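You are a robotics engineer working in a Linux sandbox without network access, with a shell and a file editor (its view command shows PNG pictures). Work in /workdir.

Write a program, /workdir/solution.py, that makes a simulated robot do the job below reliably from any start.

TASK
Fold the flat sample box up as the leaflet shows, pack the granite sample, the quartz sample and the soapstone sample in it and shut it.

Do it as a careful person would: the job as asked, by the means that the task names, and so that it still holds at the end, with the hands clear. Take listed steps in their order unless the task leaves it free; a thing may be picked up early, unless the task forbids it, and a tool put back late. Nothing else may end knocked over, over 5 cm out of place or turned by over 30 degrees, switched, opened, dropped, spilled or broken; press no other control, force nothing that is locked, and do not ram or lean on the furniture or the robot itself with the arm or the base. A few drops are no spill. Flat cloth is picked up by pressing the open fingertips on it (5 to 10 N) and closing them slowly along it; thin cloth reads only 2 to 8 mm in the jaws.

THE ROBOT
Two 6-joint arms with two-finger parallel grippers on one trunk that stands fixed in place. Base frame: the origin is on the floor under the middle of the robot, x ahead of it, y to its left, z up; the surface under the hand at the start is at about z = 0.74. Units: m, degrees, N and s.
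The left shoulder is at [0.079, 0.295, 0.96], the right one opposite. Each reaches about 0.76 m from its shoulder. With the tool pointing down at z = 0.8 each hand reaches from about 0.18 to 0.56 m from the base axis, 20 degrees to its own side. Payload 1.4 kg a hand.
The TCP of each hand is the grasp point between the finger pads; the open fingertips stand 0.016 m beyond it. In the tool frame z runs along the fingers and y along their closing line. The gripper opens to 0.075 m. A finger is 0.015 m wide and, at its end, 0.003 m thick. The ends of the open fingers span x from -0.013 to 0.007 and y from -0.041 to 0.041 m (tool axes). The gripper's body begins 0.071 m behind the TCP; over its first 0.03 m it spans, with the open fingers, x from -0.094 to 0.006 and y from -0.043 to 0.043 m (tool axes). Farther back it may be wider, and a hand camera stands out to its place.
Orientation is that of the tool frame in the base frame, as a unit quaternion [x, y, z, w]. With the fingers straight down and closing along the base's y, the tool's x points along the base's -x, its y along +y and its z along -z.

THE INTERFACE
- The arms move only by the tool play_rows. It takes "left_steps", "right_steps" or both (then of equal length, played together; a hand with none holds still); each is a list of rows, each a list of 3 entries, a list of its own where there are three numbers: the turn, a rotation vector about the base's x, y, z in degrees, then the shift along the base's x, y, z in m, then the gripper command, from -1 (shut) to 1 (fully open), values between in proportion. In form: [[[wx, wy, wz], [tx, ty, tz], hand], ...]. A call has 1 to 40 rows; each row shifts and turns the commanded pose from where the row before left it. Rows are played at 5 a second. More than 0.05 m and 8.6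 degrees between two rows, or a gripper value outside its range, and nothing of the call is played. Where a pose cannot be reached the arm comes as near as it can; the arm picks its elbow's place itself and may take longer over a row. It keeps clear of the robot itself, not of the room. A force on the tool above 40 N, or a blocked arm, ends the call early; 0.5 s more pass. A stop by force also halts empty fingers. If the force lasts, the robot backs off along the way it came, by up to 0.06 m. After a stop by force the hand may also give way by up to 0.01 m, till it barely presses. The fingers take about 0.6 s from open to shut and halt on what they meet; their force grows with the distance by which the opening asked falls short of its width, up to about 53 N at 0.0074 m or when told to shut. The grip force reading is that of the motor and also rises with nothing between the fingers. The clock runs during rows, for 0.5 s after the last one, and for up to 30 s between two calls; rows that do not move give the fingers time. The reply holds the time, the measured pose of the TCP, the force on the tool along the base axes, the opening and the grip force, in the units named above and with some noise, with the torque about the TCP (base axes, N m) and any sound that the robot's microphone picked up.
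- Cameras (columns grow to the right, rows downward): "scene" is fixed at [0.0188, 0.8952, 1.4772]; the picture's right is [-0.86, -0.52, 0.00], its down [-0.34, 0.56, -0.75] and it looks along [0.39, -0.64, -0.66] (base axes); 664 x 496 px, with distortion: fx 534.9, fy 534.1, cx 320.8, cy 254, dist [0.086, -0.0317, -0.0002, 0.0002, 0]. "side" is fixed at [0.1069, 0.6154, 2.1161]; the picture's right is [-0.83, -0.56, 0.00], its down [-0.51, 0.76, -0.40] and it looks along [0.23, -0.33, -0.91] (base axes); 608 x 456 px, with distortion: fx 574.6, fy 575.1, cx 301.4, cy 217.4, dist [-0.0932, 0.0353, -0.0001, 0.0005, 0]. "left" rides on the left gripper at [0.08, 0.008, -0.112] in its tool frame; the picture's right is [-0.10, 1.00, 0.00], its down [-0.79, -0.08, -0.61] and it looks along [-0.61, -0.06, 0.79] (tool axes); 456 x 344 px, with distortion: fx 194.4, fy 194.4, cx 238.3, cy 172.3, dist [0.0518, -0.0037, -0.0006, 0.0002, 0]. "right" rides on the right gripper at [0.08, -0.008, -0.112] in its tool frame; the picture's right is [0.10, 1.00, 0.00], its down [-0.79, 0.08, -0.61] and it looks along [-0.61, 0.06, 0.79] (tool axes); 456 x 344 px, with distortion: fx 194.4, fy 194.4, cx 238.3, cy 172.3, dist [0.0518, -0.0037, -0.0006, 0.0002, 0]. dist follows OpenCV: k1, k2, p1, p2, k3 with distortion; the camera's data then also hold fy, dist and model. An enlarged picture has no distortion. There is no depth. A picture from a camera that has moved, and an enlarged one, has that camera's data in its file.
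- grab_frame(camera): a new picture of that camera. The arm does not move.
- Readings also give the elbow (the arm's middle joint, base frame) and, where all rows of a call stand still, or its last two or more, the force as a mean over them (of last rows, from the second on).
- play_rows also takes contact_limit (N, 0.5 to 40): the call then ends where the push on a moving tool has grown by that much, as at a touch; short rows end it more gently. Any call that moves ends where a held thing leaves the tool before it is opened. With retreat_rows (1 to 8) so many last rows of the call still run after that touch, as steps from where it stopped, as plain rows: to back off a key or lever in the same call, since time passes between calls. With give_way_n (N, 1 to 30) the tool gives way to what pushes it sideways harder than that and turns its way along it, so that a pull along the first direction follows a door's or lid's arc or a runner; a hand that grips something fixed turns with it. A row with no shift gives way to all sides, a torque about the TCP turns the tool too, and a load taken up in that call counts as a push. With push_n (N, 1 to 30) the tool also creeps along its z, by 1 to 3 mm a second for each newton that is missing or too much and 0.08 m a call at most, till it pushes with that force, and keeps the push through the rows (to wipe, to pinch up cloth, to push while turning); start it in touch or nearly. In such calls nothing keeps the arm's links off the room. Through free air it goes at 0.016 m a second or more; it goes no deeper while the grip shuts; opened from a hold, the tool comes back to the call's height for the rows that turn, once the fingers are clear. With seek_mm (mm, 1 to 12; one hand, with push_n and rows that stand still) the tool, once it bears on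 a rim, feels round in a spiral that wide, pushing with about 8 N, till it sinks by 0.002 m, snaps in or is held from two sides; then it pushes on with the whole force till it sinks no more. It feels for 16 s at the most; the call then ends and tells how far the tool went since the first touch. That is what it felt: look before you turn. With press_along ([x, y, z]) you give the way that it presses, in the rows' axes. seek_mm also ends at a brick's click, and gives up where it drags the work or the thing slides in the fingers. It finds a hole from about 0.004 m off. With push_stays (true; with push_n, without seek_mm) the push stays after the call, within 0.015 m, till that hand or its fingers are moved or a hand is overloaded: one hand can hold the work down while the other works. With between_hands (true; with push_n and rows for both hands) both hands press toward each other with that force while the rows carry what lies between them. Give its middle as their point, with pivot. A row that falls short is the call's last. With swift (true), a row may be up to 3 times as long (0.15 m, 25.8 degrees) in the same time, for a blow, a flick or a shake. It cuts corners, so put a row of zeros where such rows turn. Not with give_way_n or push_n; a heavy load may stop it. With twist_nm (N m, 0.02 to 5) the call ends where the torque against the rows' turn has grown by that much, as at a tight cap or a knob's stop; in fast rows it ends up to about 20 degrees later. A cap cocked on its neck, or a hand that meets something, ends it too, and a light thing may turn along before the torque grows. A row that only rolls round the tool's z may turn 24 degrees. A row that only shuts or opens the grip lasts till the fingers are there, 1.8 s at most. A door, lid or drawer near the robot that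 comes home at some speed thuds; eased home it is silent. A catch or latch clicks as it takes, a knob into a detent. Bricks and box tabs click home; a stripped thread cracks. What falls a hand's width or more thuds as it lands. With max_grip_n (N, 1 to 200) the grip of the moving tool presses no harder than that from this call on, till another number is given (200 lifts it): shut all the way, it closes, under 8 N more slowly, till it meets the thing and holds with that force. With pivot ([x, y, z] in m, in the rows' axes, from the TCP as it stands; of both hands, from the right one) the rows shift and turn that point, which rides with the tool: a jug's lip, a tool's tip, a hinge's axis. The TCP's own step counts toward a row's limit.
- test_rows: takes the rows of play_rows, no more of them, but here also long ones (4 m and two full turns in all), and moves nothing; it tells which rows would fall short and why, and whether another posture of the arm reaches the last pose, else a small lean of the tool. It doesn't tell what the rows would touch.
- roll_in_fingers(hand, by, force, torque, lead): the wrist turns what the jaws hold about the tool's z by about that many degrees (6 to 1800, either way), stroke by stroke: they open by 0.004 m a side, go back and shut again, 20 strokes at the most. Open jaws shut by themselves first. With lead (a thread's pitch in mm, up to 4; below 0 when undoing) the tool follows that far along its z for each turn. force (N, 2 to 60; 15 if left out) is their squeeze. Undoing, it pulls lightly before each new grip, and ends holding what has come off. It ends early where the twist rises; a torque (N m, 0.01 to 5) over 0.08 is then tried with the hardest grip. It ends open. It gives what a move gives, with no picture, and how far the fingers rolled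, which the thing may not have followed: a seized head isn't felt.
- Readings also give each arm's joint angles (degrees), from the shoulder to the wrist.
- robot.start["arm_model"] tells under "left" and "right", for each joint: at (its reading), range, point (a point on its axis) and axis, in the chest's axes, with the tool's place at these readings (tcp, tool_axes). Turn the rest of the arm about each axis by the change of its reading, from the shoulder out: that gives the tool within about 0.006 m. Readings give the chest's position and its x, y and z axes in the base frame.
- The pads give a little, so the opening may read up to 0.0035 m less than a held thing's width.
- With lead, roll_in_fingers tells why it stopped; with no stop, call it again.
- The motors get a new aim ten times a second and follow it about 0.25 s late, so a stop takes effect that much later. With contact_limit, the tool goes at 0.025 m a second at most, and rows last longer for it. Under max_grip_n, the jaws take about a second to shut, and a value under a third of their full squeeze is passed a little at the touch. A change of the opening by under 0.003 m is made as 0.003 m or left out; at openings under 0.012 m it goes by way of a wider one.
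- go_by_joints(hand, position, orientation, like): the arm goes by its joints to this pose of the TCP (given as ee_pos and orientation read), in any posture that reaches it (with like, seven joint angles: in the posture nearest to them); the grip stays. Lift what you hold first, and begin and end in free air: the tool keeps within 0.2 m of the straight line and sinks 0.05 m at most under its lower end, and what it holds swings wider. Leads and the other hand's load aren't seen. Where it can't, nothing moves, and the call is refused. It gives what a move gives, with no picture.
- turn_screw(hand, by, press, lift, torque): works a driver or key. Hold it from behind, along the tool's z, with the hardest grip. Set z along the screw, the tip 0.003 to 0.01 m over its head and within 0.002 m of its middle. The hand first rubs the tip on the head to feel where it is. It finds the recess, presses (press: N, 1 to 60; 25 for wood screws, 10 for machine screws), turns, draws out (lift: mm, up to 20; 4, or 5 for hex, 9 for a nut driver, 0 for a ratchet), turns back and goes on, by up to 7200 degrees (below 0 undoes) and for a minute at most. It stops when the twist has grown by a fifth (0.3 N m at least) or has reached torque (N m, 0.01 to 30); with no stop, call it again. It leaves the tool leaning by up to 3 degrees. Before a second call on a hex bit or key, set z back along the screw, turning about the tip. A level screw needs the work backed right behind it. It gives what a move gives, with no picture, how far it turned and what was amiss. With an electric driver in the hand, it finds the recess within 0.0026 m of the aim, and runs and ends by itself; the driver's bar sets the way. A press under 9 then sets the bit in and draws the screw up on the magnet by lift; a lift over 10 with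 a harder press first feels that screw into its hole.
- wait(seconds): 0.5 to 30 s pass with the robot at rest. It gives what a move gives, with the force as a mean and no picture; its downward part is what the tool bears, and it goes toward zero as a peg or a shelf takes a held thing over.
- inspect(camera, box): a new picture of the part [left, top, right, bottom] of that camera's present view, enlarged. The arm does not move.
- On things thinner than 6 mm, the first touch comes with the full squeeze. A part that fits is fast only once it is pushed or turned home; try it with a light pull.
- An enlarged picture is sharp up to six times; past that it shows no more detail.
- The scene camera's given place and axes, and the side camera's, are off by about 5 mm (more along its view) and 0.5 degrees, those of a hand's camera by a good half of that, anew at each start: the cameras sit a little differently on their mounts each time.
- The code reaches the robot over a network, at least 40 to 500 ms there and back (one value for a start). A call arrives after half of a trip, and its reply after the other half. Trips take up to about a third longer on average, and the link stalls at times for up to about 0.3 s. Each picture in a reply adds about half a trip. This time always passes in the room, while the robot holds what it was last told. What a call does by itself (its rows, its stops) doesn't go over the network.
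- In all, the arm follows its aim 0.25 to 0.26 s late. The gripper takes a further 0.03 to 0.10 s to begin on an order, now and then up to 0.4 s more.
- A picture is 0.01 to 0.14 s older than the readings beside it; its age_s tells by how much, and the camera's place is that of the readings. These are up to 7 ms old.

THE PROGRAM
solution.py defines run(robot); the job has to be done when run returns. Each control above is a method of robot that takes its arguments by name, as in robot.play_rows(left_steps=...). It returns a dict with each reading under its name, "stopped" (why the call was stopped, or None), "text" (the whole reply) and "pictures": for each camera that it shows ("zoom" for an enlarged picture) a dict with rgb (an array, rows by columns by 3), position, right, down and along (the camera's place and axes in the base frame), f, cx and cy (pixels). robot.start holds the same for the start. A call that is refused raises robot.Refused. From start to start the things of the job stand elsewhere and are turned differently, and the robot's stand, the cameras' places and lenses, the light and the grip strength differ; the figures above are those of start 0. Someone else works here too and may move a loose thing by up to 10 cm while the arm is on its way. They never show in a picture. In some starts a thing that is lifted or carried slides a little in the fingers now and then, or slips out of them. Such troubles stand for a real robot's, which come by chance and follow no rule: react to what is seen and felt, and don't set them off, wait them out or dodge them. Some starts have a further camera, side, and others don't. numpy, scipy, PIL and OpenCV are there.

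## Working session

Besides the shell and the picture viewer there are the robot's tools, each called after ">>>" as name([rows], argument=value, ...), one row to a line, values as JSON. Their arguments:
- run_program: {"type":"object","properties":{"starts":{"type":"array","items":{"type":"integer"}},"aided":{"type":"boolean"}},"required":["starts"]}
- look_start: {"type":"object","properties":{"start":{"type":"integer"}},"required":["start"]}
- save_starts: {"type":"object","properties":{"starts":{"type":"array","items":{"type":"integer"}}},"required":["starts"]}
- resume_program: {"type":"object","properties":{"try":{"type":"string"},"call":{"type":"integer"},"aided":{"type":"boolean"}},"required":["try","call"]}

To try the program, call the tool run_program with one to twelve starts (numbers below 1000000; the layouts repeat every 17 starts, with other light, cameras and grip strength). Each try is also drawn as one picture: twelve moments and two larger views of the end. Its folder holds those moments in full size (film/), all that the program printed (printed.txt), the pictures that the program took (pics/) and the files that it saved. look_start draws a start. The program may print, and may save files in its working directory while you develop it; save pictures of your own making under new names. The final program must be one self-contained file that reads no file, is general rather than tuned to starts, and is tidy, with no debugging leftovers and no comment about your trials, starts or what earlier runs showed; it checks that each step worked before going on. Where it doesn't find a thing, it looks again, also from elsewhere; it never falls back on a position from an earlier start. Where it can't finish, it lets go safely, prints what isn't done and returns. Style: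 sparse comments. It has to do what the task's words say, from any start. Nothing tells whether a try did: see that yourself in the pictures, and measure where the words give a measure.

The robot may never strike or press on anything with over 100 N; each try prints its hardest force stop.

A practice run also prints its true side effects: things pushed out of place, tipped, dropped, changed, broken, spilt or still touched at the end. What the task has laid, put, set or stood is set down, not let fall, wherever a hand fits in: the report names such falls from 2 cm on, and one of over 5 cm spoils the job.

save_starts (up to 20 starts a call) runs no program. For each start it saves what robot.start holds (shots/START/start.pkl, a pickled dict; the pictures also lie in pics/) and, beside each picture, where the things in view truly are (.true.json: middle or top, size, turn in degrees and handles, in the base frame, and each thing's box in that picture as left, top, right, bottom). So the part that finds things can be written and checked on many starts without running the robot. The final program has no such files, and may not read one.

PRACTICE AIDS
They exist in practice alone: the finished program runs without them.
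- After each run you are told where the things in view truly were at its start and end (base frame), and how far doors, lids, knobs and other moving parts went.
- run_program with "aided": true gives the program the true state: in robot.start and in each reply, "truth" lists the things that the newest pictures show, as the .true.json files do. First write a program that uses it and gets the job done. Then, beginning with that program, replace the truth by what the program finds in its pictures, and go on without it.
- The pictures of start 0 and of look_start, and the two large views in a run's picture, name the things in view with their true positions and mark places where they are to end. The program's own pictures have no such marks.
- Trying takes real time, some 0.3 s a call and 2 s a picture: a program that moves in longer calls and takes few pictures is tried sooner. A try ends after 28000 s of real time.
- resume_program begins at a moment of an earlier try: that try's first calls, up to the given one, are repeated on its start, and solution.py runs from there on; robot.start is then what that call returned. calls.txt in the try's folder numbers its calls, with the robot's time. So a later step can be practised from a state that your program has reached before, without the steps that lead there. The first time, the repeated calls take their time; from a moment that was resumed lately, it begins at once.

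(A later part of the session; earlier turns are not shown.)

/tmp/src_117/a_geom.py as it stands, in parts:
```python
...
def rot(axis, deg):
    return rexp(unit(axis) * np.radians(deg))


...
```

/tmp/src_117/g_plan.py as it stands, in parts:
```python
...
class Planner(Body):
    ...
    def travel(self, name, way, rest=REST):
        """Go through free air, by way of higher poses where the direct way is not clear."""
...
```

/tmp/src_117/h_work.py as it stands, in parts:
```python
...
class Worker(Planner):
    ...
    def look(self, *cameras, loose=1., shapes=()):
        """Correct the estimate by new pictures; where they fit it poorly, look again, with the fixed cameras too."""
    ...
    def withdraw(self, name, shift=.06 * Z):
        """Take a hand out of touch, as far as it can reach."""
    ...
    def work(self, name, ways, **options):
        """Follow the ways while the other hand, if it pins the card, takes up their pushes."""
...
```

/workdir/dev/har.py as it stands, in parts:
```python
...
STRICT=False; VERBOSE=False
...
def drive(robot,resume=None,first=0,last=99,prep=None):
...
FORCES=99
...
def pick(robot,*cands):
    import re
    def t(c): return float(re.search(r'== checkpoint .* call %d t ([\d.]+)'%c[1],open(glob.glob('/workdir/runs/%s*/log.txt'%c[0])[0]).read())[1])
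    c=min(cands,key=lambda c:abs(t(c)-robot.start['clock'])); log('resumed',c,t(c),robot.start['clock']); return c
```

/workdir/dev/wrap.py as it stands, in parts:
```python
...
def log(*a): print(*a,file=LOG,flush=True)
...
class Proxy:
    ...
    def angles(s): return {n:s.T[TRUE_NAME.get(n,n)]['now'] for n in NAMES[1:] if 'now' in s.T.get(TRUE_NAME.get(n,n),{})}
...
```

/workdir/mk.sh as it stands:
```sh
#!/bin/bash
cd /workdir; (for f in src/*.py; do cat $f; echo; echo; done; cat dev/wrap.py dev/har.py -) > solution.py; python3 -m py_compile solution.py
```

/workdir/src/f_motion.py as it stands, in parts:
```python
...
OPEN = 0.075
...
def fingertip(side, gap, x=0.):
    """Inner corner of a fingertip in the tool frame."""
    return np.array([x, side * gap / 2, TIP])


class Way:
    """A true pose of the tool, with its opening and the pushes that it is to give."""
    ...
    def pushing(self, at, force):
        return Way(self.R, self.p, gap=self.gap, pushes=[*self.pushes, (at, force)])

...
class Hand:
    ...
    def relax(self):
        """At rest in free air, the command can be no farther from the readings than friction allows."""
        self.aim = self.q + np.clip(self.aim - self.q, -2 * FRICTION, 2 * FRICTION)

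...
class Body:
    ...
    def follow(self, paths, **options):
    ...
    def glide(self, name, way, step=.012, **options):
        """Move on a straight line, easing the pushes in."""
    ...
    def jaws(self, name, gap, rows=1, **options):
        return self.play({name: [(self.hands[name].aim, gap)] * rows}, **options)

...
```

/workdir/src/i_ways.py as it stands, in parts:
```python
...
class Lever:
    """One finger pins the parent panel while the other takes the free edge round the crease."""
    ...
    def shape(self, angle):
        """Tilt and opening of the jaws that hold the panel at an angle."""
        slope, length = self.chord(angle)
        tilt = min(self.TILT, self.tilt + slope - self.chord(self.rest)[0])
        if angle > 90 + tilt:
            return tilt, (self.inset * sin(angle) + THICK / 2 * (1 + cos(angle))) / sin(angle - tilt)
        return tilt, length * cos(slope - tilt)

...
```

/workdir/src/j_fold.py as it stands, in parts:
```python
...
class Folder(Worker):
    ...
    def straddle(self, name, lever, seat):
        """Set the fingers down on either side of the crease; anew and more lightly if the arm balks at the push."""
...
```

View /workdir/runs/126_start106691/sheet.png

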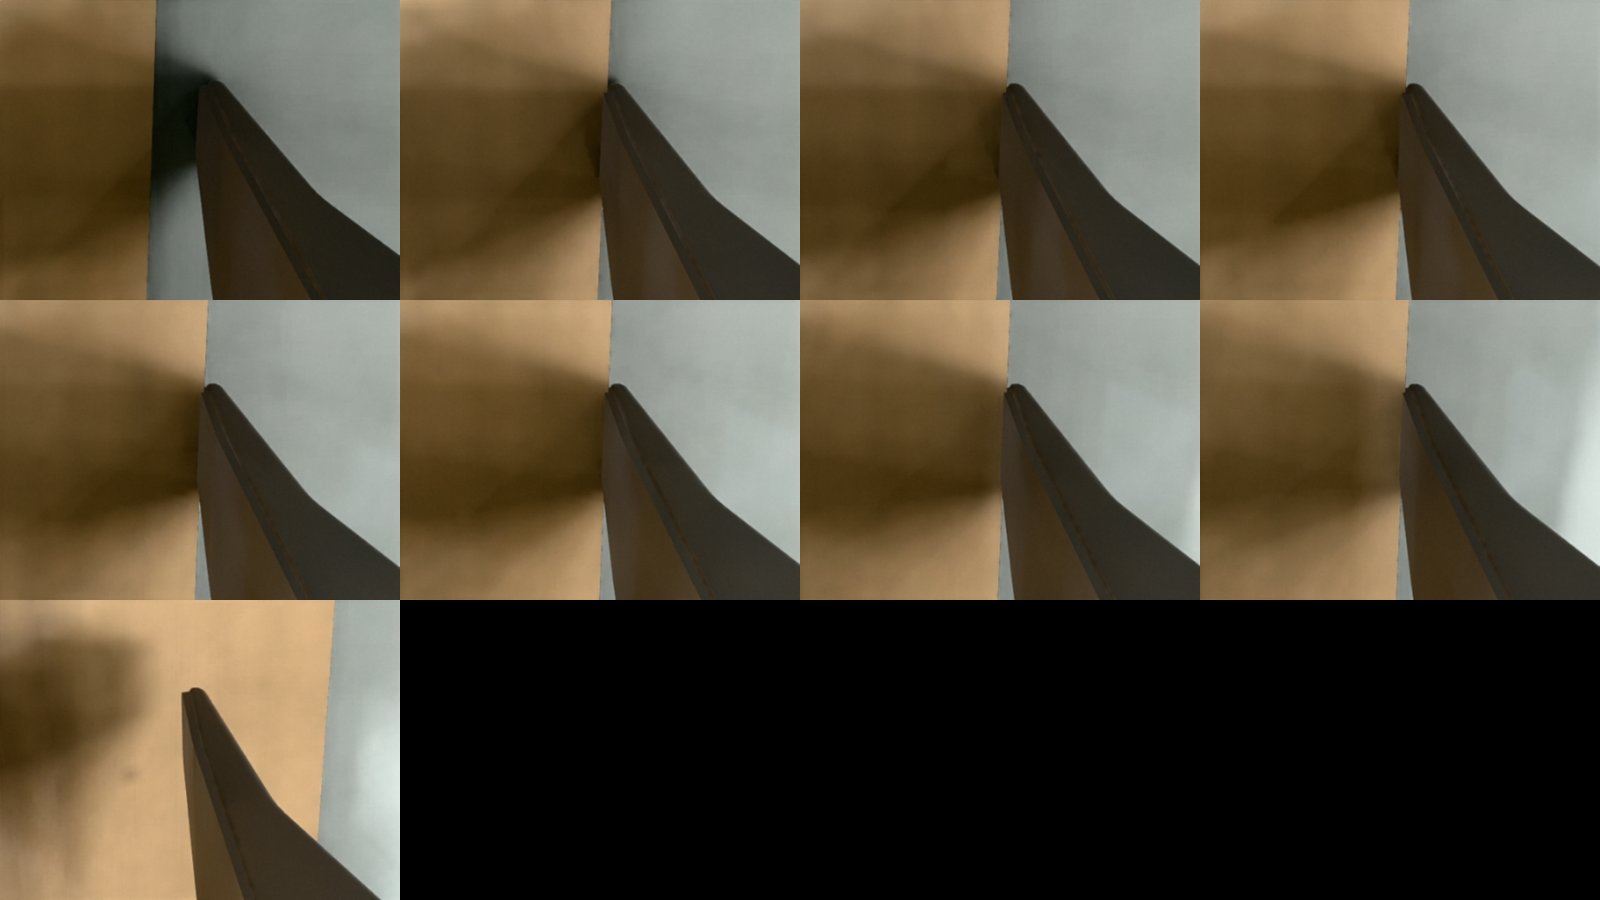

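```bash
cd /workdir; cat > /tmp/pry_exp2.py <<'E'
def pry_test(self,name,panel,stance,grip=20,seat=7,pull=7,tilt=None,press=24,step=3,goal=36,yaw=0,lift=6,limit=12.3,side=0,watch=None):
    hand=self.hands[name]; watch=watch or panel
    def make():
        lever=Lever(self.box,panel,stance,0)
        if tilt is not None: lever.tilt=tilt
        w0=lever.way
        def way(*a,**k):
            w=w0(*a,**k); Q=rot(Z,yaw); c=lever.pin
            return Way(Q@w.R,c+Q@(w.p-c),gap=w.gap,pushes=w.pushes)
        if yaw: lever.way=way
        return lever
    lever=make()
    self.glide(name, lever.way(lever.tilt, OPEN, up=.03))
    self.glide(name, lever.way(lever.tilt, OPEN, up=.015))
    self.look(name)
    lever=make()
    self.straddle(name, lever, seat)
    self.jaws(name, 0, max_grip_n=grip)
    angle=0
    def bent(angle):
        share = min(1, angle / 5)
        way = lever.way(*lever.shape(angle), press=press, lift=rot(lever.axis, angle) @ Z * lift * share, pull=pull * share)
        way.gap=0
        if side: way=way.pushing(fingertip(lever.k,.066),lever.axis*side*share).pushing(fingertip(-lever.k,.066),-lever.axis*side*share)
        return way
    best=0; rows=[]
    while angle<goal-1 and hand.gap>lever.shape(angle)[1]-.012 and best<limit:
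        d=step if angle else 9
        self.follow({name: [bent(a) for a in angle + np.arange(1.5, d+.1, 1.5)]}, pace=.01)
        angle+=d; now=self.robot.angles()[watch]; best=max(best,now); rows.append('%.1f/%.0f/%.0f'%(now,hand.gap*1000,hand.squeeze))
    tilt_ = lever.shape(angle)[0]
    gaps = np.linspace(hand.gap, OPEN, int((OPEN - hand.gap) / .012) + 2)[1:]
    self.work(name, [lever.way(tilt_, gap, press=14) for gap in gaps]+ [lever.way(tilt_, OPEN, press=3), lever.way(tilt_, OPEN, up=.015)], max_grip_n=200)
    hand.trim *= 0; hand.relax()
    log('   MAX %.1f'%best,' '.join(rows),'rest %.1f'%self.robot.angles()[watch])
E
(cat /tmp/pry_exp2.py; cat <<'E'
SAVE=False; FORCES=46; STRICT=True; VERBOSE=False
def prep(B):
    last=None
    for st,k in PLAN:
        if st[2]!=last:
            if last: B.withdraw('left')
            B.travel('left', Lever(B.box,'top',st,0).way(0, OPEN, up=.07)); B.look('left',loose=2); last=st[2]
        log(st,k)
        try: pry_test(B,'left','top',st,watch='inner',**k)
        except Trouble as t: log(t); B.withdraw('left')
    raise SystemExit
def run(robot):
    global PLAN
    c=pick(robot,('117_start107629',486),('117_start106691',223),('117_start128776',227))
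    a=(0,0,1)
    PLAN=[(a,{}),(a,dict(grip=9)),(a,dict(grip=14)),(a,dict(grip=24,press=28)),(a,dict(pull=0,grip=16)),(a,dict(side=3)),(a,dict(side=-3)),(a,dict(yaw=8)),(a,dict(yaw=-8)),((0,8,1),{}),((0,-8,1),{}),(a,dict(seat=10,tilt=-3.5)),((0,0,-1),{})]
    try: drive(robot,c,3,3,prep)
    except SystemExit: pass
E
) | ./mk.sh
```

```text
(no output)
```

>>> resume_program(try="117_start106691", call=223, aided=true)

```text
start 106691: the program ran to its end; ended at 797 s after 187 calls; force stops 0; side effects: none; picture: runs/127_start106691/film.png
truly, at the start (base frame, m): flat sample box middle [0.44, 0.229, 0.741], turned -119.0 degrees; granite sample middle [0.399, -0.015, 0.764], turned -107.0 degrees; flat sample box inside top [0.442, 0.228, 0.743], turned -119.0 degrees; quartz sample middle [0.374, -0.088, 0.764], turned -112.0 degrees; soapstone sample middle [0.349, -0.162, 0.764], turned -108.0 degrees; flat sample box right front ear middle [0.291, 0.176, 0.741], turned to -0.0 degrees (shut 90.0, open 0.0); flat sample box front wall middle [0.35, 0.279, 0.741], turned to -0.0 degrees (shut 90.0, open 0.0); flat sample box wall top middle [0.328, 0.291, 0.741], turned to -0.0 degrees (shut 90.0, open 0.0); flat sample box inner wall middle [0.307, 0.302, 0.741], turned to 0.0 degrees (shut 90.0, open 0.0); flat sample box right side middle [0.384, 0.126, 0.741], turned to 0.0 degrees (shut 90.0, open 0.0); stone sample board middle [0.374, -0.088, 0.747], turned -109.0 degrees; flat sample box left front ear middle [0.405, 0.383, 0.741], turned to -0.0 degrees (shut 90.0, open 0.0); flat sample box right back ear middle [0.474, 0.077, 0.741], turned to 0.0 degrees (shut 90.0, open 0.0); flat sample box left side middle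 [0.497, 0.333, 0.741], turned to 0.0 degrees (shut 90.0, open 0.0); flat sample box back wall middle [0.531, 0.18, 0.741], turned to -0.0 degrees (shut 90.0, open 0.0); flat sample box left back ear middle [0.587, 0.284, 0.741], turned to 0.0 degrees (shut 90.0, open 0.0)
truly, at the end (base frame, m): flat sample box middle [0.382, 0.348, 0.742], turned 178.0 degrees; granite sample middle [0.397, -0.02, 0.764], turned -106.0 degrees; flat sample box inside top [0.382, 0.346, 0.743], turned 178.0 degrees; quartz sample middle [0.374, -0.094, 0.764], turned -111.0 degrees; soapstone sample middle [0.35, -0.168, 0.764], turned -107.0 degrees; flat sample box right front ear middle [0.31, 0.43, 0.769], turned to 86.0 degrees (shut 90.0, open 0.0); flat sample box wall top middle [0.387, 0.476, 0.742], turned to 0.4 degrees (shut 90.0, open 0.0); flat sample box front wall middle [0.386, 0.451, 0.742], turned to -0.0 degrees (shut 90.0, open 0.0); flat sample box inner wall middle [0.387, 0.5, 0.742], turned to -0.1 degrees (shut 90.0, open 0.0); flat sample box left front ear middle [0.46, 0.425, 0.769], turned to 87.6 degrees (shut 90.0, open 0.0); flat sample box right side middle [0.281, 0.351, 0.763], turned to 76.9 degrees (shut 90.0, open 0.0); flat sample box left side middle [0.484, 0.345, 0.763], turned to 76.7 degrees (shut 90.0, open 0.0); flat sample box right back ear middle [0.302, 0.272, 0.768], turned to 89.2 degrees (shut 90.0, open 0.0); flat sample box left back ear middle [0.458, 0.266, 0.768], turned to 88.3 degrees (shut 90.0, open 0.0); flat sample box back wall middle [0.379, 0.245, 0.742], turned to -0.0 degrees (shut 90.0, open 0.0); flat sample box lid middle [0.376, 0.147, 0.742], turned to 0.0 degrees (shut 90.0, open 0.0)
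truly, parts that move: flat sample box right front ear turns from 90 (shut) to 0 (open) degrees: -0 at the start, -0 to 87 on the way, 86 at the end; flat sample box front wall turns from 90 (shut) to 0 (open) degrees: -0 at the start, -0.1 to -0 on the way, -0 at the end; flat sample box wall top turns from 90 (shut) to 0 (open) degrees: -0 at the start, -0.1 to 12.9 on the way, 0.4 at the end; flat sample box inner wall turns from 90 (shut) to 0 (open) degrees: 0 at the start, -0.2 to 12.5 on the way, -0.1 at the end; flat sample box right side turns from 90 (shut) to 0 (open) degrees: 0 at the start, 0 to 76.9 on the way, 76.9 at the end; flat sample box left front ear turns from 90 (shut) to 0 (open) degrees: -0 at the start, -0 to 88.6 on the way, 87.6 at the end; flat sample box right back ear turns from 90 (shut) to 0 (open) degrees: 0 at the start, 0 to 90.3 on the way, 89.2 at the end; flat sample box left side turns from 90 (shut) to 0 (open) degrees: 0 at the start, 0 to 76.7 on the way, 76.7 at the end
```

```bash
cd /workdir; ./lg 127
```

```text
#### 127_start106691
resumed ('117_start106691', 223) 470.0 470.6
  look #225 le 0.76  [-4 3 -1]   OFF right=-6
(0, 0, 1) {}
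   touch [-4.3 -2.2 2.9]
   MAX 9.4 5.7/68/16 7.6/67/20 9.4/66/17 -0.2/39/0 rest -0.2
(0, 0, 1) {'grip': 9}
   touch [-2.2 -0.7 3.1]
   MAX 4.1 4.1/68/10 0.6/54/0 rest 0.6
(0, 0, 1) {'grip': 14}
   touch [0.0 -0.8 2.7]
   MAX 12.5 5.8/68/12 7.5/68/10 8.9/68/9 10.4/67/15 12.5/67/12 rest -0.0
(0, 0, 1) {'grip': 24, 'press': 28}
   touch [-6.5 -4.0 2.8]
   MAX 7.2 5.7/65/20 7.2/54/11 rest 0.2
(0, 0, 1) {'pull': 0, 'grip': 16}
   touch [-3.4 -1.7 2.4]
   MAX 12.2 5.4/68/15 7.1/67/14 8.5/67/13 10.2/67/14 11.9/62/8 12.2/52/8 rest -0.0
(0, 0, 1) {'side': 3}
   touch [-3.0 -1.8 2.9]
   MAX 9.0 5.5/67/16 7.5/67/20 9.0/66/17 -0.0/46/0 rest -0.0
(0, 0, 1) {'side': -3}
   touch [-1.8 -0.2 2.6]
   MAX 9.8 5.4/68/16 7.4/68/20 9.0/68/19 9.8/58/11 9.6/46/10 rest 0.2
(0, 0, 1) {'yaw': 8}
   touch [0.8 0.2 2.9]
   MAX 10.2 5.3/66/16 7.3/66/19 8.9/66/17 10.2/66/16 -0.2/50/0 rest -0.2
(0, 0, 1) {'yaw': -8}
   touch [0.8 0.6 2.7]
   MAX 10.2 5.5/66/20 7.0/66/19 8.7/66/17 10.2/66/16 -0.2/36/0 rest -0.2
(0, 8, 1) {}
   touch [-5.1 -2.3 2.1]
   MAX 7.6 6.1/58/13 7.6/45/15 rest 0.2
(0, -8, 1) {}
   touch [1.4 0.2 2.8]
   MAX 9.8 5.3/64/19 7.0/64/17 8.5/64/17 9.8/54/10 rest -0.1
(0, 0, 1) {'seat': 10, 'tilt': -3.5}
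   touch [-0.7 -2.2 3.8]
   MAX 9.2 4.9/60/16 6.6/59/19 8.0/59/17 9.2/58/16 -0.1/21/0 rest -0.1
(0, 0, -1) {}
the left hand cannot reach its work
```

```bash
cd /workdir; wc -l src/*; cat src/j_fold.py
```

```text
    79 src/a_geom.py
   135 src/b_arm.py
   137 src/c_card.py
   108 src/d_vision.py
   236 src/e_world.py
   110 src/e_z_room.py
   210 src/f_motion.py
    82 src/g_plan.py
   219 src/h_work.py
   200 src/i_ways.py
   425 src/j_fold.py
   396 src/k_job.py
  2337 total
# ---------------------------------------------------------------- folding

FRONTS = [{'front': f, 'top': c / 2, 'inner': c / 2} for f in range(0, 91, 10) for c in (0, 15, 40, 65, 90, 115, 145, 180)]
LOCKED = {'front': 90, 'top': 88, 'inner': 92, 'left': 90, 'right': 90, 'left front ear': 90, 'right front ear': 90}
SHUT = {'back': 88, 'lid': 93, 'flap': 85, 'left wing': 90, 'right wing': 90}
CURL, PRY_GRIP = 45, 28
AJAR = {'back': 53, 'lid': 48, 'flap': 52}
LIDS = [{'back': back, 'lid': lid} for back in range(48, 89, 10) for lid in range(3, 94, 10)]


def need(worth, what):
    if worth < -.3:
        raise Trouble('there is no room to ' + what)


class Folder(Worker):
    """The single folds. The left hand folds; the right one pins the card and sweeps the lid over."""

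    def plan_crease(self, box, name):
        options, stages = [], ((0, 0), (0, CURL)) if name == 'top' else ((0, 0), (14, 72), (60, 160))
        for hand, stance in itertools.product(SIDE, itertools.product((0, .025, -.025), (0, 8, -8, 16, -16), (1, -1))):
            ways = [Lever(box, name, stance, rest).bent(angle) for rest, angle in stages]
            options.append((abs(stance[0]) * 3 + abs(stance[1]) / 50, hand, ways, stance))
        return self.choose(options, [box.folded({name: min(angle, 150)}) for _, angle in stages])

    def approach(self, name):
        """Bring the better hand over a crease; tells which, and its stance."""
        worth, hand, stance, _ = self.plan_crease(self.box, name)
        log('crease', name, hand, stance, '%.2f' % worth)  #dbg
        need(worth, 'fold the ' + name)
        self.park(OTHER[hand])
        self.travel(hand, Lever(self.box, name, stance, 0).way(0, OPEN, up=.07))
        self.look(hand, loose=2)
        return hand, stance

    def crease(self, name, least, aim):
        """Overbend a panel in stages until it stays at the angle aimed at."""
        if self.box.angle[name] >= least:
            return
        hand, stance = self.approach(name)
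        self.shapes = bends(name)
        full = np.interp(aim, *SPRING[::-1])
        for _ in range(9):
            rest = max(self.box.angle[name], 0)
            if rest >= least:
                return self.withdraw(hand)
            goal = 36 if rest < 9 else min(full, Lever(self.box, name, stance, rest).reach())
            reached = self.bend(hand, name, stance, rest, goal)
            for ear in EARS:
                if ear.startswith(name) and reached > 135:
                    self.world.expect(ear, min(self.box.angle[ear], (138 - reached) * .9), 6)
            self.check((hand, 'scene'), {name: max(rest, np.interp(reached, *SPRING))}, 3 if reached > 110 else 5)
            lack = aim - self.box.angle[name]
            if goal >= full and reached > full - 10 and lack < 25:
                least -= 2 * (full >= 170 and rest > 75)
                full = min(full + lack, 170)
        raise Trouble('the %s does not stay folded' % name)

    def straddle(self, name, lever, seat):
        """Set the fingers down on either side of the crease; anew and more lightly if the arm balks at the push."""
        for firmness in 1, .75, .6:
            lever.firmness = firmness
            self.settle(name, lever.way(lever.tilt, OPEN, up=.004), .0015)
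            touch = [lever.way(lever.tilt, OPEN, press=press, seat=seat * share) for press, share in ((3, .4), (9, .6))]
            self.work(name, touch, pace=.01)
            log('   touch', fmt((self.here(name).p - touch[0].p) @ self.box.R * 1000))  #dbg
            lever.pin[2] += np.clip((self.here(name).p - touch[0].p)[2] - .002, 0, .005)
            if self.follow({name: [lever.way(lever.tilt, OPEN, press=20, seat=seat)]}, pace=.01) and norm(self.hands[name].force) < 36:
                return
        raise Trouble('the %s hand met too much resistance' % name)

    def bend(self, name, panel, stance, rest, goal):
        hand, lever = self.hands[name], Lever(self.box, panel, stance, rest)
        self.glide(name, lever.way(lever.tilt, OPEN, up=.015))
        self.look(name)
        lever = Lever(self.box, panel, stance, rest)
        self.straddle(name, lever, 7 * (rest < 9))
        angle = rest
        if rest < 9:
            pry_log(self, name, panel, lever, angle)  #dbg
            # A flat panel is lifted by its edge, through the friction of a squeeze.
            self.jaws(name, 0, max_grip_n=PRY_GRIP)
            slack = max(hand.gap - lever.shape(rest)[1], -.005)
            pry_log(self, name, panel, lever, angle)  #dbg
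            while angle < goal - 4 and hand.gap > lever.shape(angle)[1] + slack - .007:
                if not self.follow({name: [lever.bent(a, True) for a in angle + np.arange(1.5, 10, 1.5)]}, pace=.01):
                    break
                angle += 9
                pry_log(self, name, panel, lever, angle)  #dbg
        else:
            angles = np.linspace(rest, goal, int((goal - rest) / 3) + 2)
            for part in [angles] if goal < 110 else [angles[:-7], angles[-7:], [goal] * 8]:
                if not self.follow({name: [lever.bent(a) for a in part]}, pace=.01, max_grip_n=14):
                    break
                angle = part[-1] if goal < 110 else lever.reached(self.here(name), hand.gap)
        state(self, name, '  bend %s %.0f->%.0f' % (panel, rest, angle), panel)  #dbg
        tilt = lever.shape(angle)[0]
        gaps = np.linspace(hand.gap, OPEN, int((OPEN - hand.gap) / .012) + 2)[1:]
        self.work(name, [lever.way(tilt, gap, press=14) for gap in gaps]
                  + [lever.way(tilt, OPEN, press=3), lever.way(tilt, OPEN, up=.015)], max_grip_n=200)
        hand.trim *= 0
        hand.relax()
        return angle

    def plan_ears(self, box, names):
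        """Worth, the lean for each ear, and the right hand's pose on the lid."""
        best = -9, None, None
        for away in (0, 12, 24):
            worth, leans, ways = 1 - away / 100, {}, []
            for name in names:
                angles = min(box.angle[name], 0) - 27, 8, 50, 105, 155
                choices = (away,) if 'back' in name else (0, 12, -12, -24)
                options = [(abs(lean) / 150, 'left', ear_ways(box, name, lean, angles), lean) for lean in choices]
                value, _, leans[name], path = self.choose(options, [box.folded({name: a}) for a in angles])
                worth, ways = min(worth, value), ways + path
            if worth > best[0]:
                value, hold = self.plan_hold('right', box, grid((-.04, 0, .04), (.22, .245, .27)), (0, 12, 24, 36), .07, 20,
                                             self.swept('left', ways))
                best = max(best, (min(worth, value), leans, hold), key=lambda plan: plan[0])
        return best

    def loose_ears(self):
        return [name for name in EARS if self.box.angle[name] < 78]

    def fold_ears(self):
        names = self.loose_ears()
        if not names:
            return
        worth, leans, hold = self.plan_ears(self.box, names)
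        log('ears', leans, '%.2f' % worth)  #dbg
        need(worth, 'fold the ears')
        self.park('left')
        self.pin('right', hold)
        for name in names:
            self.fold_ear(name, leans[name])
        self.travel('left', self.lookout('left', -12))
        views = [self.picture('left')]
        self.park('left')
        self.unpin()
        self.world.disturb()
        self.review(views + self.pictures(self.fixed, self.box.folded(dict.fromkeys(EARS, 0)).rim()), [*SIDE, *EARS])
        if self.loose_ears():
            raise Trouble('an ear does not stay folded')

    def fold_ear(self, name, lean):
        self.travel('left', ear_ways(self.box, name, lean, [self.box.angle[name] - 27])[0].moved(Z * .055))
        self.shapes = bends(name)
        self.look('left', shapes=self.shapes)
        for goal, tilt in ((154, 8), (162, 12), (168, 12)):
            box = self.box
            first = box.angle[name] - 27
            self.glide('left', ear_ways(box, name, lean, [first])[0].moved(Z * .055))
            self.settle('left', ear_ways(box, name, lean, [first])[0], .002)
            self.stroke('left', ear_ways(box, name, lean, np.linspace(first + 10, goal, 18), tilt), 6, most=6, gain=.6, pace=.012)
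            state(self, 'left', '  ear %s' % goal, name, 'left', 'right')  #dbg
            self.call('wait', seconds=2)
            self.work('left', ear_ways(box, name, lean, np.linspace(145, 60, 7), 0))
            state(self, 'left', '  released', name, 'left', 'right')  #dbg
            self.withdraw('left', Z * .055)
            self.check(('left', 'scene'), {name: 86})
            if self.box.angle[name] >= 78:
                return
        raise Trouble('the %s does not stay folded' % name)

    def plan_front(self, box):
        """Worth, the left hand's stance, and the right hand's pose on the floor."""
        keys, options = ROLL[[0, 4, 7, 11]], []
        boxes = [box.folded(dict(zip(('front', 'top', 'inner'), angles))) for angles in [(0, 0, 0), *keys[:, :3]]]
        for stance in itertools.product((0, 10, -10, 15), (1, -1)):
            ways = [front_way(box, stance, *LIFT[0])] + [roll_way(box, stance, *key) for key in keys]
            ways[1] = ways[1].moved(Z * .025 - box.v * .015)
            options.append((abs(stance[0]) / 100, 'left', ways, stance))
        worth, _, stance, ways = self.choose(options, boxes)
        options = [(abs(prop[2] - 38) / 150 + (prop[1] - .025) * 7, 'right', [prop_way(box, prop)], prop)
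                   for prop in itertools.product(SIDE, (.025, .035, .045, .055), (32, 38, 44, 50), (1,))]
        value, _, prop, _ = self.choose(options, [box], self.swept('left', ways))
        return min(worth, value), stance, prop

    def front_shape(self):
        angle = self.box.angle
        return angle['front'], angle['top'] + angle['inner']

    def front_locked(self):
        front, curl = self.front_shape()
        return front > 83 and curl > 168

    def fold_front(self):
        """Raise the front wall, roll the inner wall over the ears and press its tabs into the slots."""
        if not self.front_locked():
            worth, stance, prop = self.plan_front(self.box)
            log('front', stance, prop, '%.2f' % worth)  #dbg
            need(worth, 'fold the front wall')
            self.shapes = FRONTS
            if self.front_shape()[0] < 15 and self.front_shape()[1] < 25:
                self.curl_front()
            self.park('left')
            self.prop_wall(prop)
            self.travel('left', front_way(self.box, stance, -190, 60, 12, 55))
            self.look('left')
            for _ in range(2):
                if self.front_shape()[0] < 15:
                    self.lift_front(stance)
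            if self.front_shape()[0] < 15:
                raise Trouble('the front wall does not come up')
            self.roll_front(stance)
            self.expect(LOCKED, 5)
            self.lock_front(stance)
            self.hold = 'right', prop_way(self.box, prop, PROP + OPEN, 4)
            self.follow({'right': [prop_way(self.box, prop, PROPPED, 8), self.hold[1]]})
            self.unpin()
        self.seat_front()

    def curl_front(self):
        """Give the two creases of the wall's top a slight set, which keeps the free edge off the table."""
        hand, stance = self.approach('top')
        self.bend(hand, 'top', stance, 0, CURL)
        self.withdraw(hand)
        state(self, hand, '  curled', 'front', 'top', 'inner')  #dbg
        self.expect({'top': 5, 'inner': 5}, 4)

    def prop_wall(self, stance):
        """Pin the floor and hold a side wall upright, as a stop for the front wall."""
        wide = PROP + OPEN
        self.travel('right', prop_way(self.box, stance, wide).moved(Z * .055))
        self.look('right')
        box = self.box
        way = prop_way(box, stance, wide)
        self.settle('right', way.moved(Z * .008), .0015)
        self.follow({'right': [way.moved(0 * Z), way, way]}, pace=.01)
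        self.follow({'right': [prop_way(box, stance, u) for u in (.108, .102, .098, PROPPED, PROPPED)]}, pace=.01)
        self.hold = 'right', prop_way(box, stance)
        self.world.expect(stance[0], 91, 2)
        state(self, 'right', '  propped', 'left', 'right')  #dbg

    def lift_front(self, stance):
        self.glide('left', front_way(self.box, stance, -188, 25, 12, 55))
        self.look('left')
        box = self.box
        self.settle('left', front_way(box, stance, -181, 4, 12, 55), .001)
        self.stroke('left', [front_way(box, stance, *key) for key in LIFT[:1] * 3 + keyed(LIFT, (3, 3, 2, 2, 2, 3, 3))],
                    every=3, gain=0, pace=.008)
        state(self, 'left', '  lifted', 'front', 'top', 'inner')  #dbg
        self.work('left', [front_way(box, stance, v, z, 24, 55) for v, z in ((-150, 62), (-165, 70), (-200, 75))])
        self.hands['left'].trim *= 0
        self.check(('left', 'scene'), {'front': 27, 'top': 5, 'inner': 5})

    def roll_front(self, stance):
        box, (front, curl) = self.box, self.front_shape()
        if curl > 65:
            angles = np.linspace(front, 85, 8)
            self.glide('left', shove_way(box, stance, front - 20, OPEN, 0).moved(Z * .05))
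            self.settle('left', shove_way(box, stance, front - 12, OPEN, 0), .0015)
            self.stroke('left', [shove_way(box, stance, a, OPEN, (a - front) / 8) for a in angles]
                        + [shove_way(box, stance, 85, gap, 4.5) for gap in (.06, .045)], pace=.008)
            ways, rising = [roll_way(box, stance, *key) for key in roll_keys(85, max(curl, 95))], 0
        else:
            keys = roll_keys(front, max(curl, 2))
            ways, rising = [roll_way(box, stance, *key) for key in keys], sum(key[:3].sum() < 100 for key in keys)
            toward = rot(-box.u, max(front + curl, 90)) @ Z
            self.glide('left', ways[0].moved(-toward * .018 + Z * .025))
            self.settle('left', ways[0].moved(-toward * .012), .001)
            self.settle('left', ways[0].moved(-toward * .003), .001)
            self.stroke('left', ways[1:rising], pace=.008)
        self.stroke('left', ways[rising:], most=5, gain=.6, pace=.008, lag=.0065)

    def lock_front(self, stance):
        """Squeeze the double wall shut by small strokes, then draw the inner wall down with the pads."""
        box, hand, clicks = self.box, self.hands['left'], self.clicks

        def way(tilt, z, gap, ask=0., press=0.):
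            return front_way(box, stance, -83.5, z, tilt, gap * 1000, up=-press, ask=ask * 1000)

        self.jaws('left', 0)
        for _ in range(6):
            state(self, 'left', '  squeezed', 'front', 'top', 'inner')  #dbg
            if not .0096 < hand.gap < .022:
                break
            self.work('left', [way(8, 15, hand.gap, press=4)] * 2)
            self.work('left', [way(5, 15, hand.gap + .003, hand.gap + .005)] * 2)
            self.settle('left', way(1, 8, hand.gap - .003, hand.asked), .001)
            self.work('left', [way(1, 8, .011)] * 2)
            self.jaws('left', 0, rows=5)
        if not .007 < hand.gap < .0105:
            raise Trouble('the inner wall does not come down')
        for again in range(4):
            if again:
                self.work('left', [way(0, 8, .009)] * 2)
                self.jaws('left', .014, rows=4)
                self.settle('left', way(0, 17, .012, .014), .0015)
            self.jaws('left', 0, rows=10, max_grip_n=12)
            self.press('left', [way(0, 8, .009, press=press) for press in (10, 15, 20, 24, 28, 28, 28)])
            state(self, 'left', '  drawn', 'front', 'top', 'inner')  #dbg
            if self.clicks >= clicks + 2:
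                break
        self.work('left', [way(0, 8, .009)] * 2)
        self.jaws('left', .022, rows=4, max_grip_n=200)
        self.withdraw('left', Z * .075)
        self.check(('left', 'scene'), LOCKED, 3)

    def seat_front(self):
        self.travel('left', horn_way(self.box, -5, up=.03))
        self.look('left')
        if self.front_locked():
            self.land('left', lambda box: horn_way(box, -5, 12))
            box = self.box
            self.follow({'left': [horn_way(box, -5, press) for press in (20, 27, 33, 33, 33, 33)]}, pace=.01)
            state(self, 'left', '  seated', 'front', 'top', 'inner')  #dbg
            self.follow({'left': [horn_way(box, -5, 10), horn_way(box, -5)]})
            self.withdraw('left')
            self.check(('left', 'scene'), LOCKED, 3)
        if not self.front_locked():
            raise Trouble('the front wall does not stay locked')

    def plan_swing(self, box):
        angles = 0, 50, 98
        options = [(abs(stance[0]) * 3 + abs(stance[1]) / 100, 'left', [swing_way(box, stance, a, .003) for a in angles], stance)
                   for stance in itertools.product((0, .03, -.03), (0, 15, -15, 30, -30), (1, -1))]
        return self.choose(options, [box.folded({'back': a}) for a in angles])

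    def raise_lid(self):
        """Take the lid by its flap and bend the back wall up, so that the lid stays raised."""
        if self.box.angle['back'] > 35:
            return
        worth, _, stance, _ = self.plan_swing(self.box)
        log('swing', stance, '%.2f' % worth)  #dbg
        need(worth, 'raise the lid')
        self.park('right')
        way = swing_way(self.box, stance, self.box.angle['back'], .035)
        self.travel('left', way.moved(-way.R[:, 2] * .045))
        self.look('left')
        box, first = self.box, max(self.box.angle['back'], 0)
        self.shapes = bends('back')
        self.settle('left', swing_way(box, stance, first, .035), .002)
        self.jaws('left', 0, max_grip_n=30)
        if self.hands['left'].gap < .001:
            raise Trouble('the flap is not in the fingers')
        self.stroke('left', [swing_way(box, stance, a, 0, 1) for a in np.linspace(first + 4, 100, 25)],
                    every=5, most=1.5, gain=.3, pace=.015)
        state(self, 'left', '  swung', 'back', 'lid', 'flap')  #dbg
        self.call('wait', seconds=2)
        self.work('left', [swing_way(box, stance, a, 0, .3) for a in np.linspace(95, 52, 10)])
        self.jaws('left', .04, max_grip_n=200)
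        self.withdraw('left', -self.here('left').R[:, 2] * .045)
        self.world.expect('back', 48, 5)
        self.travel('left', horn_way(box, 42, up=.04))
        self.check(('left', 'scene', 'side'), {'back': 48, 'lid': 3, 'flap': box.angle['flap']})
        if self.box.angle['back'] <= 35:
            raise Trouble('the lid does not stay raised')

    def plan_sweep(self, box):
        options = [(abs(stance[0] - .02) * 3 + abs(stance[1]) / 100, 'right', [sweep_way(box, stance, *key) for key in SWEEP[::3]], stance)
                   for stance in itertools.product((0, .02, .04), (0, -15, -25), (1, -1))]
        return self.choose(options, [box.folded({'back': back, 'lid': lid}) for back, lid in ((48, 0), (90, 0), (90, 70))])

    def shut_lid(self):
        """The right hand sweeps the lid over; the flap slides down the left hand's fingers into the box."""
        worth, _, stance, _ = self.plan_sweep(self.box)
        log('sweep', stance, '%.2f' % worth)  #dbg
        need(worth, 'shut the lid')
        self.travel('left', horn_way(self.box, 42, up=.025))
        self.look('left', loose=2)
        self.land('left', lambda box: horn_way(box, 42, 18))
        self.hold = 'left', horn_way(self.box, 42, 18)
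        state(self, 'left', '  horn set')  #dbg
        first = sweep_way(self.box, stance, *SWEEP[0])
        self.travel('right', first.moved(self.box.v * .07))
        self.glide('right', first)
        self.look('right', loose=.3)
        self.shapes = LIDS
        self.stroke('right', [sweep_way(self.box, stance, *key) for key in keyed(SWEEP, [3])], gain=.4, pace=.012)
        state(self, 'right', '  over', 'back', 'lid', 'flap', 'left wing', 'right wing')  #dbg
        self.hold = None
        self.expect(AJAR, 6)
        self.tuck(stance)
        self.park('right')
        self.withdraw('left')
        self.inspect_lid()

    def tuck(self, stance):
        box = self.box

        def both(lean, inward, z, press):
            self.follow({'left': [horn_way(box, lean, 24, inward)] * 2, 'right': [sweep_way(box, stance, -15, z, -2, -press)] * 2},
                        pace=.01, turn=4)
            state(self, 'left', '  horn %d' % lean, 'back', 'lid', 'flap')  #dbg
            state(self, 'right', '       ')  #dbg
            return self.here('right').tip[2] - TABLE

        def lid(z, press):
            self.follow({'right': [sweep_way(box, stance, -15, z, -2, -press, 58)] * 2}, pace=.01)

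        for key in ((32, 2, 78, 3), (22, 3.5, 76, 4), (12, 4.5, 74, 5), (4, 4.5, 72, 6)):
            high = both(*key)
        for press in (8, 10, 12, 14, 16):
            if both(4, 4.5, 64, press) < high - .012:
                break
        for key in ((12, 3, 60, 11), (22, 2, 58, 11), (28, 1, 56, 5)):
            low = both(*key)
        if low > .066:
            lid(75, 0)
            self.withdraw('right', Z * .05 + box.v * .1)
            raise Trouble('the flap does not go in')
        self.follow({'left': [horn_way(box, *key) for key in ((30, 12), (33, 5), (35, 0))]})
        self.withdraw('left', Z * .02 - box.v * .04)
        state(self, 'right', '  horn off', 'back', 'lid', 'flap')  #dbg
        for z, press in ((50, 6), (46.5, 10), (46.5, 15)):
            lid(z, press)
        self.call('wait', seconds=2)
        lid(46.5, 0)
        self.withdraw('right')

    def inspect_lid(self):
        """The lid is shut if card covers the whole top and lies level."""
        self.expect(SHUT, 3)
        self.shapes = ()
        self.travel('left', self.lookout('left', -8))
        views = self.look('left', 'scene', 'side', loose=2)
        P = np.array([self.box.at(u, v, .047) for u, v in grid(np.linspace(-.075, .075, 12), np.linspace(-.055, .06, 8))])
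        covers = [(view.read(view.cardness(), P) > 0).sum() / view.sees(P).sum() for view in views if view.sees(P).mean() > .5]
        log('  covers', fmt(covers, 2), '%.0f %.0f' % (self.box.angle['back'], self.box.angle['lid']))  #dbg
        self.park('left')
        if max(covers, default=0) < .8 or self.box.angle['back'] + self.box.angle['lid'] < 174:
            self.expect(AJAR, 6)
            self.shapes = LIDS
            raise Trouble('the lid does not stay shut')
```

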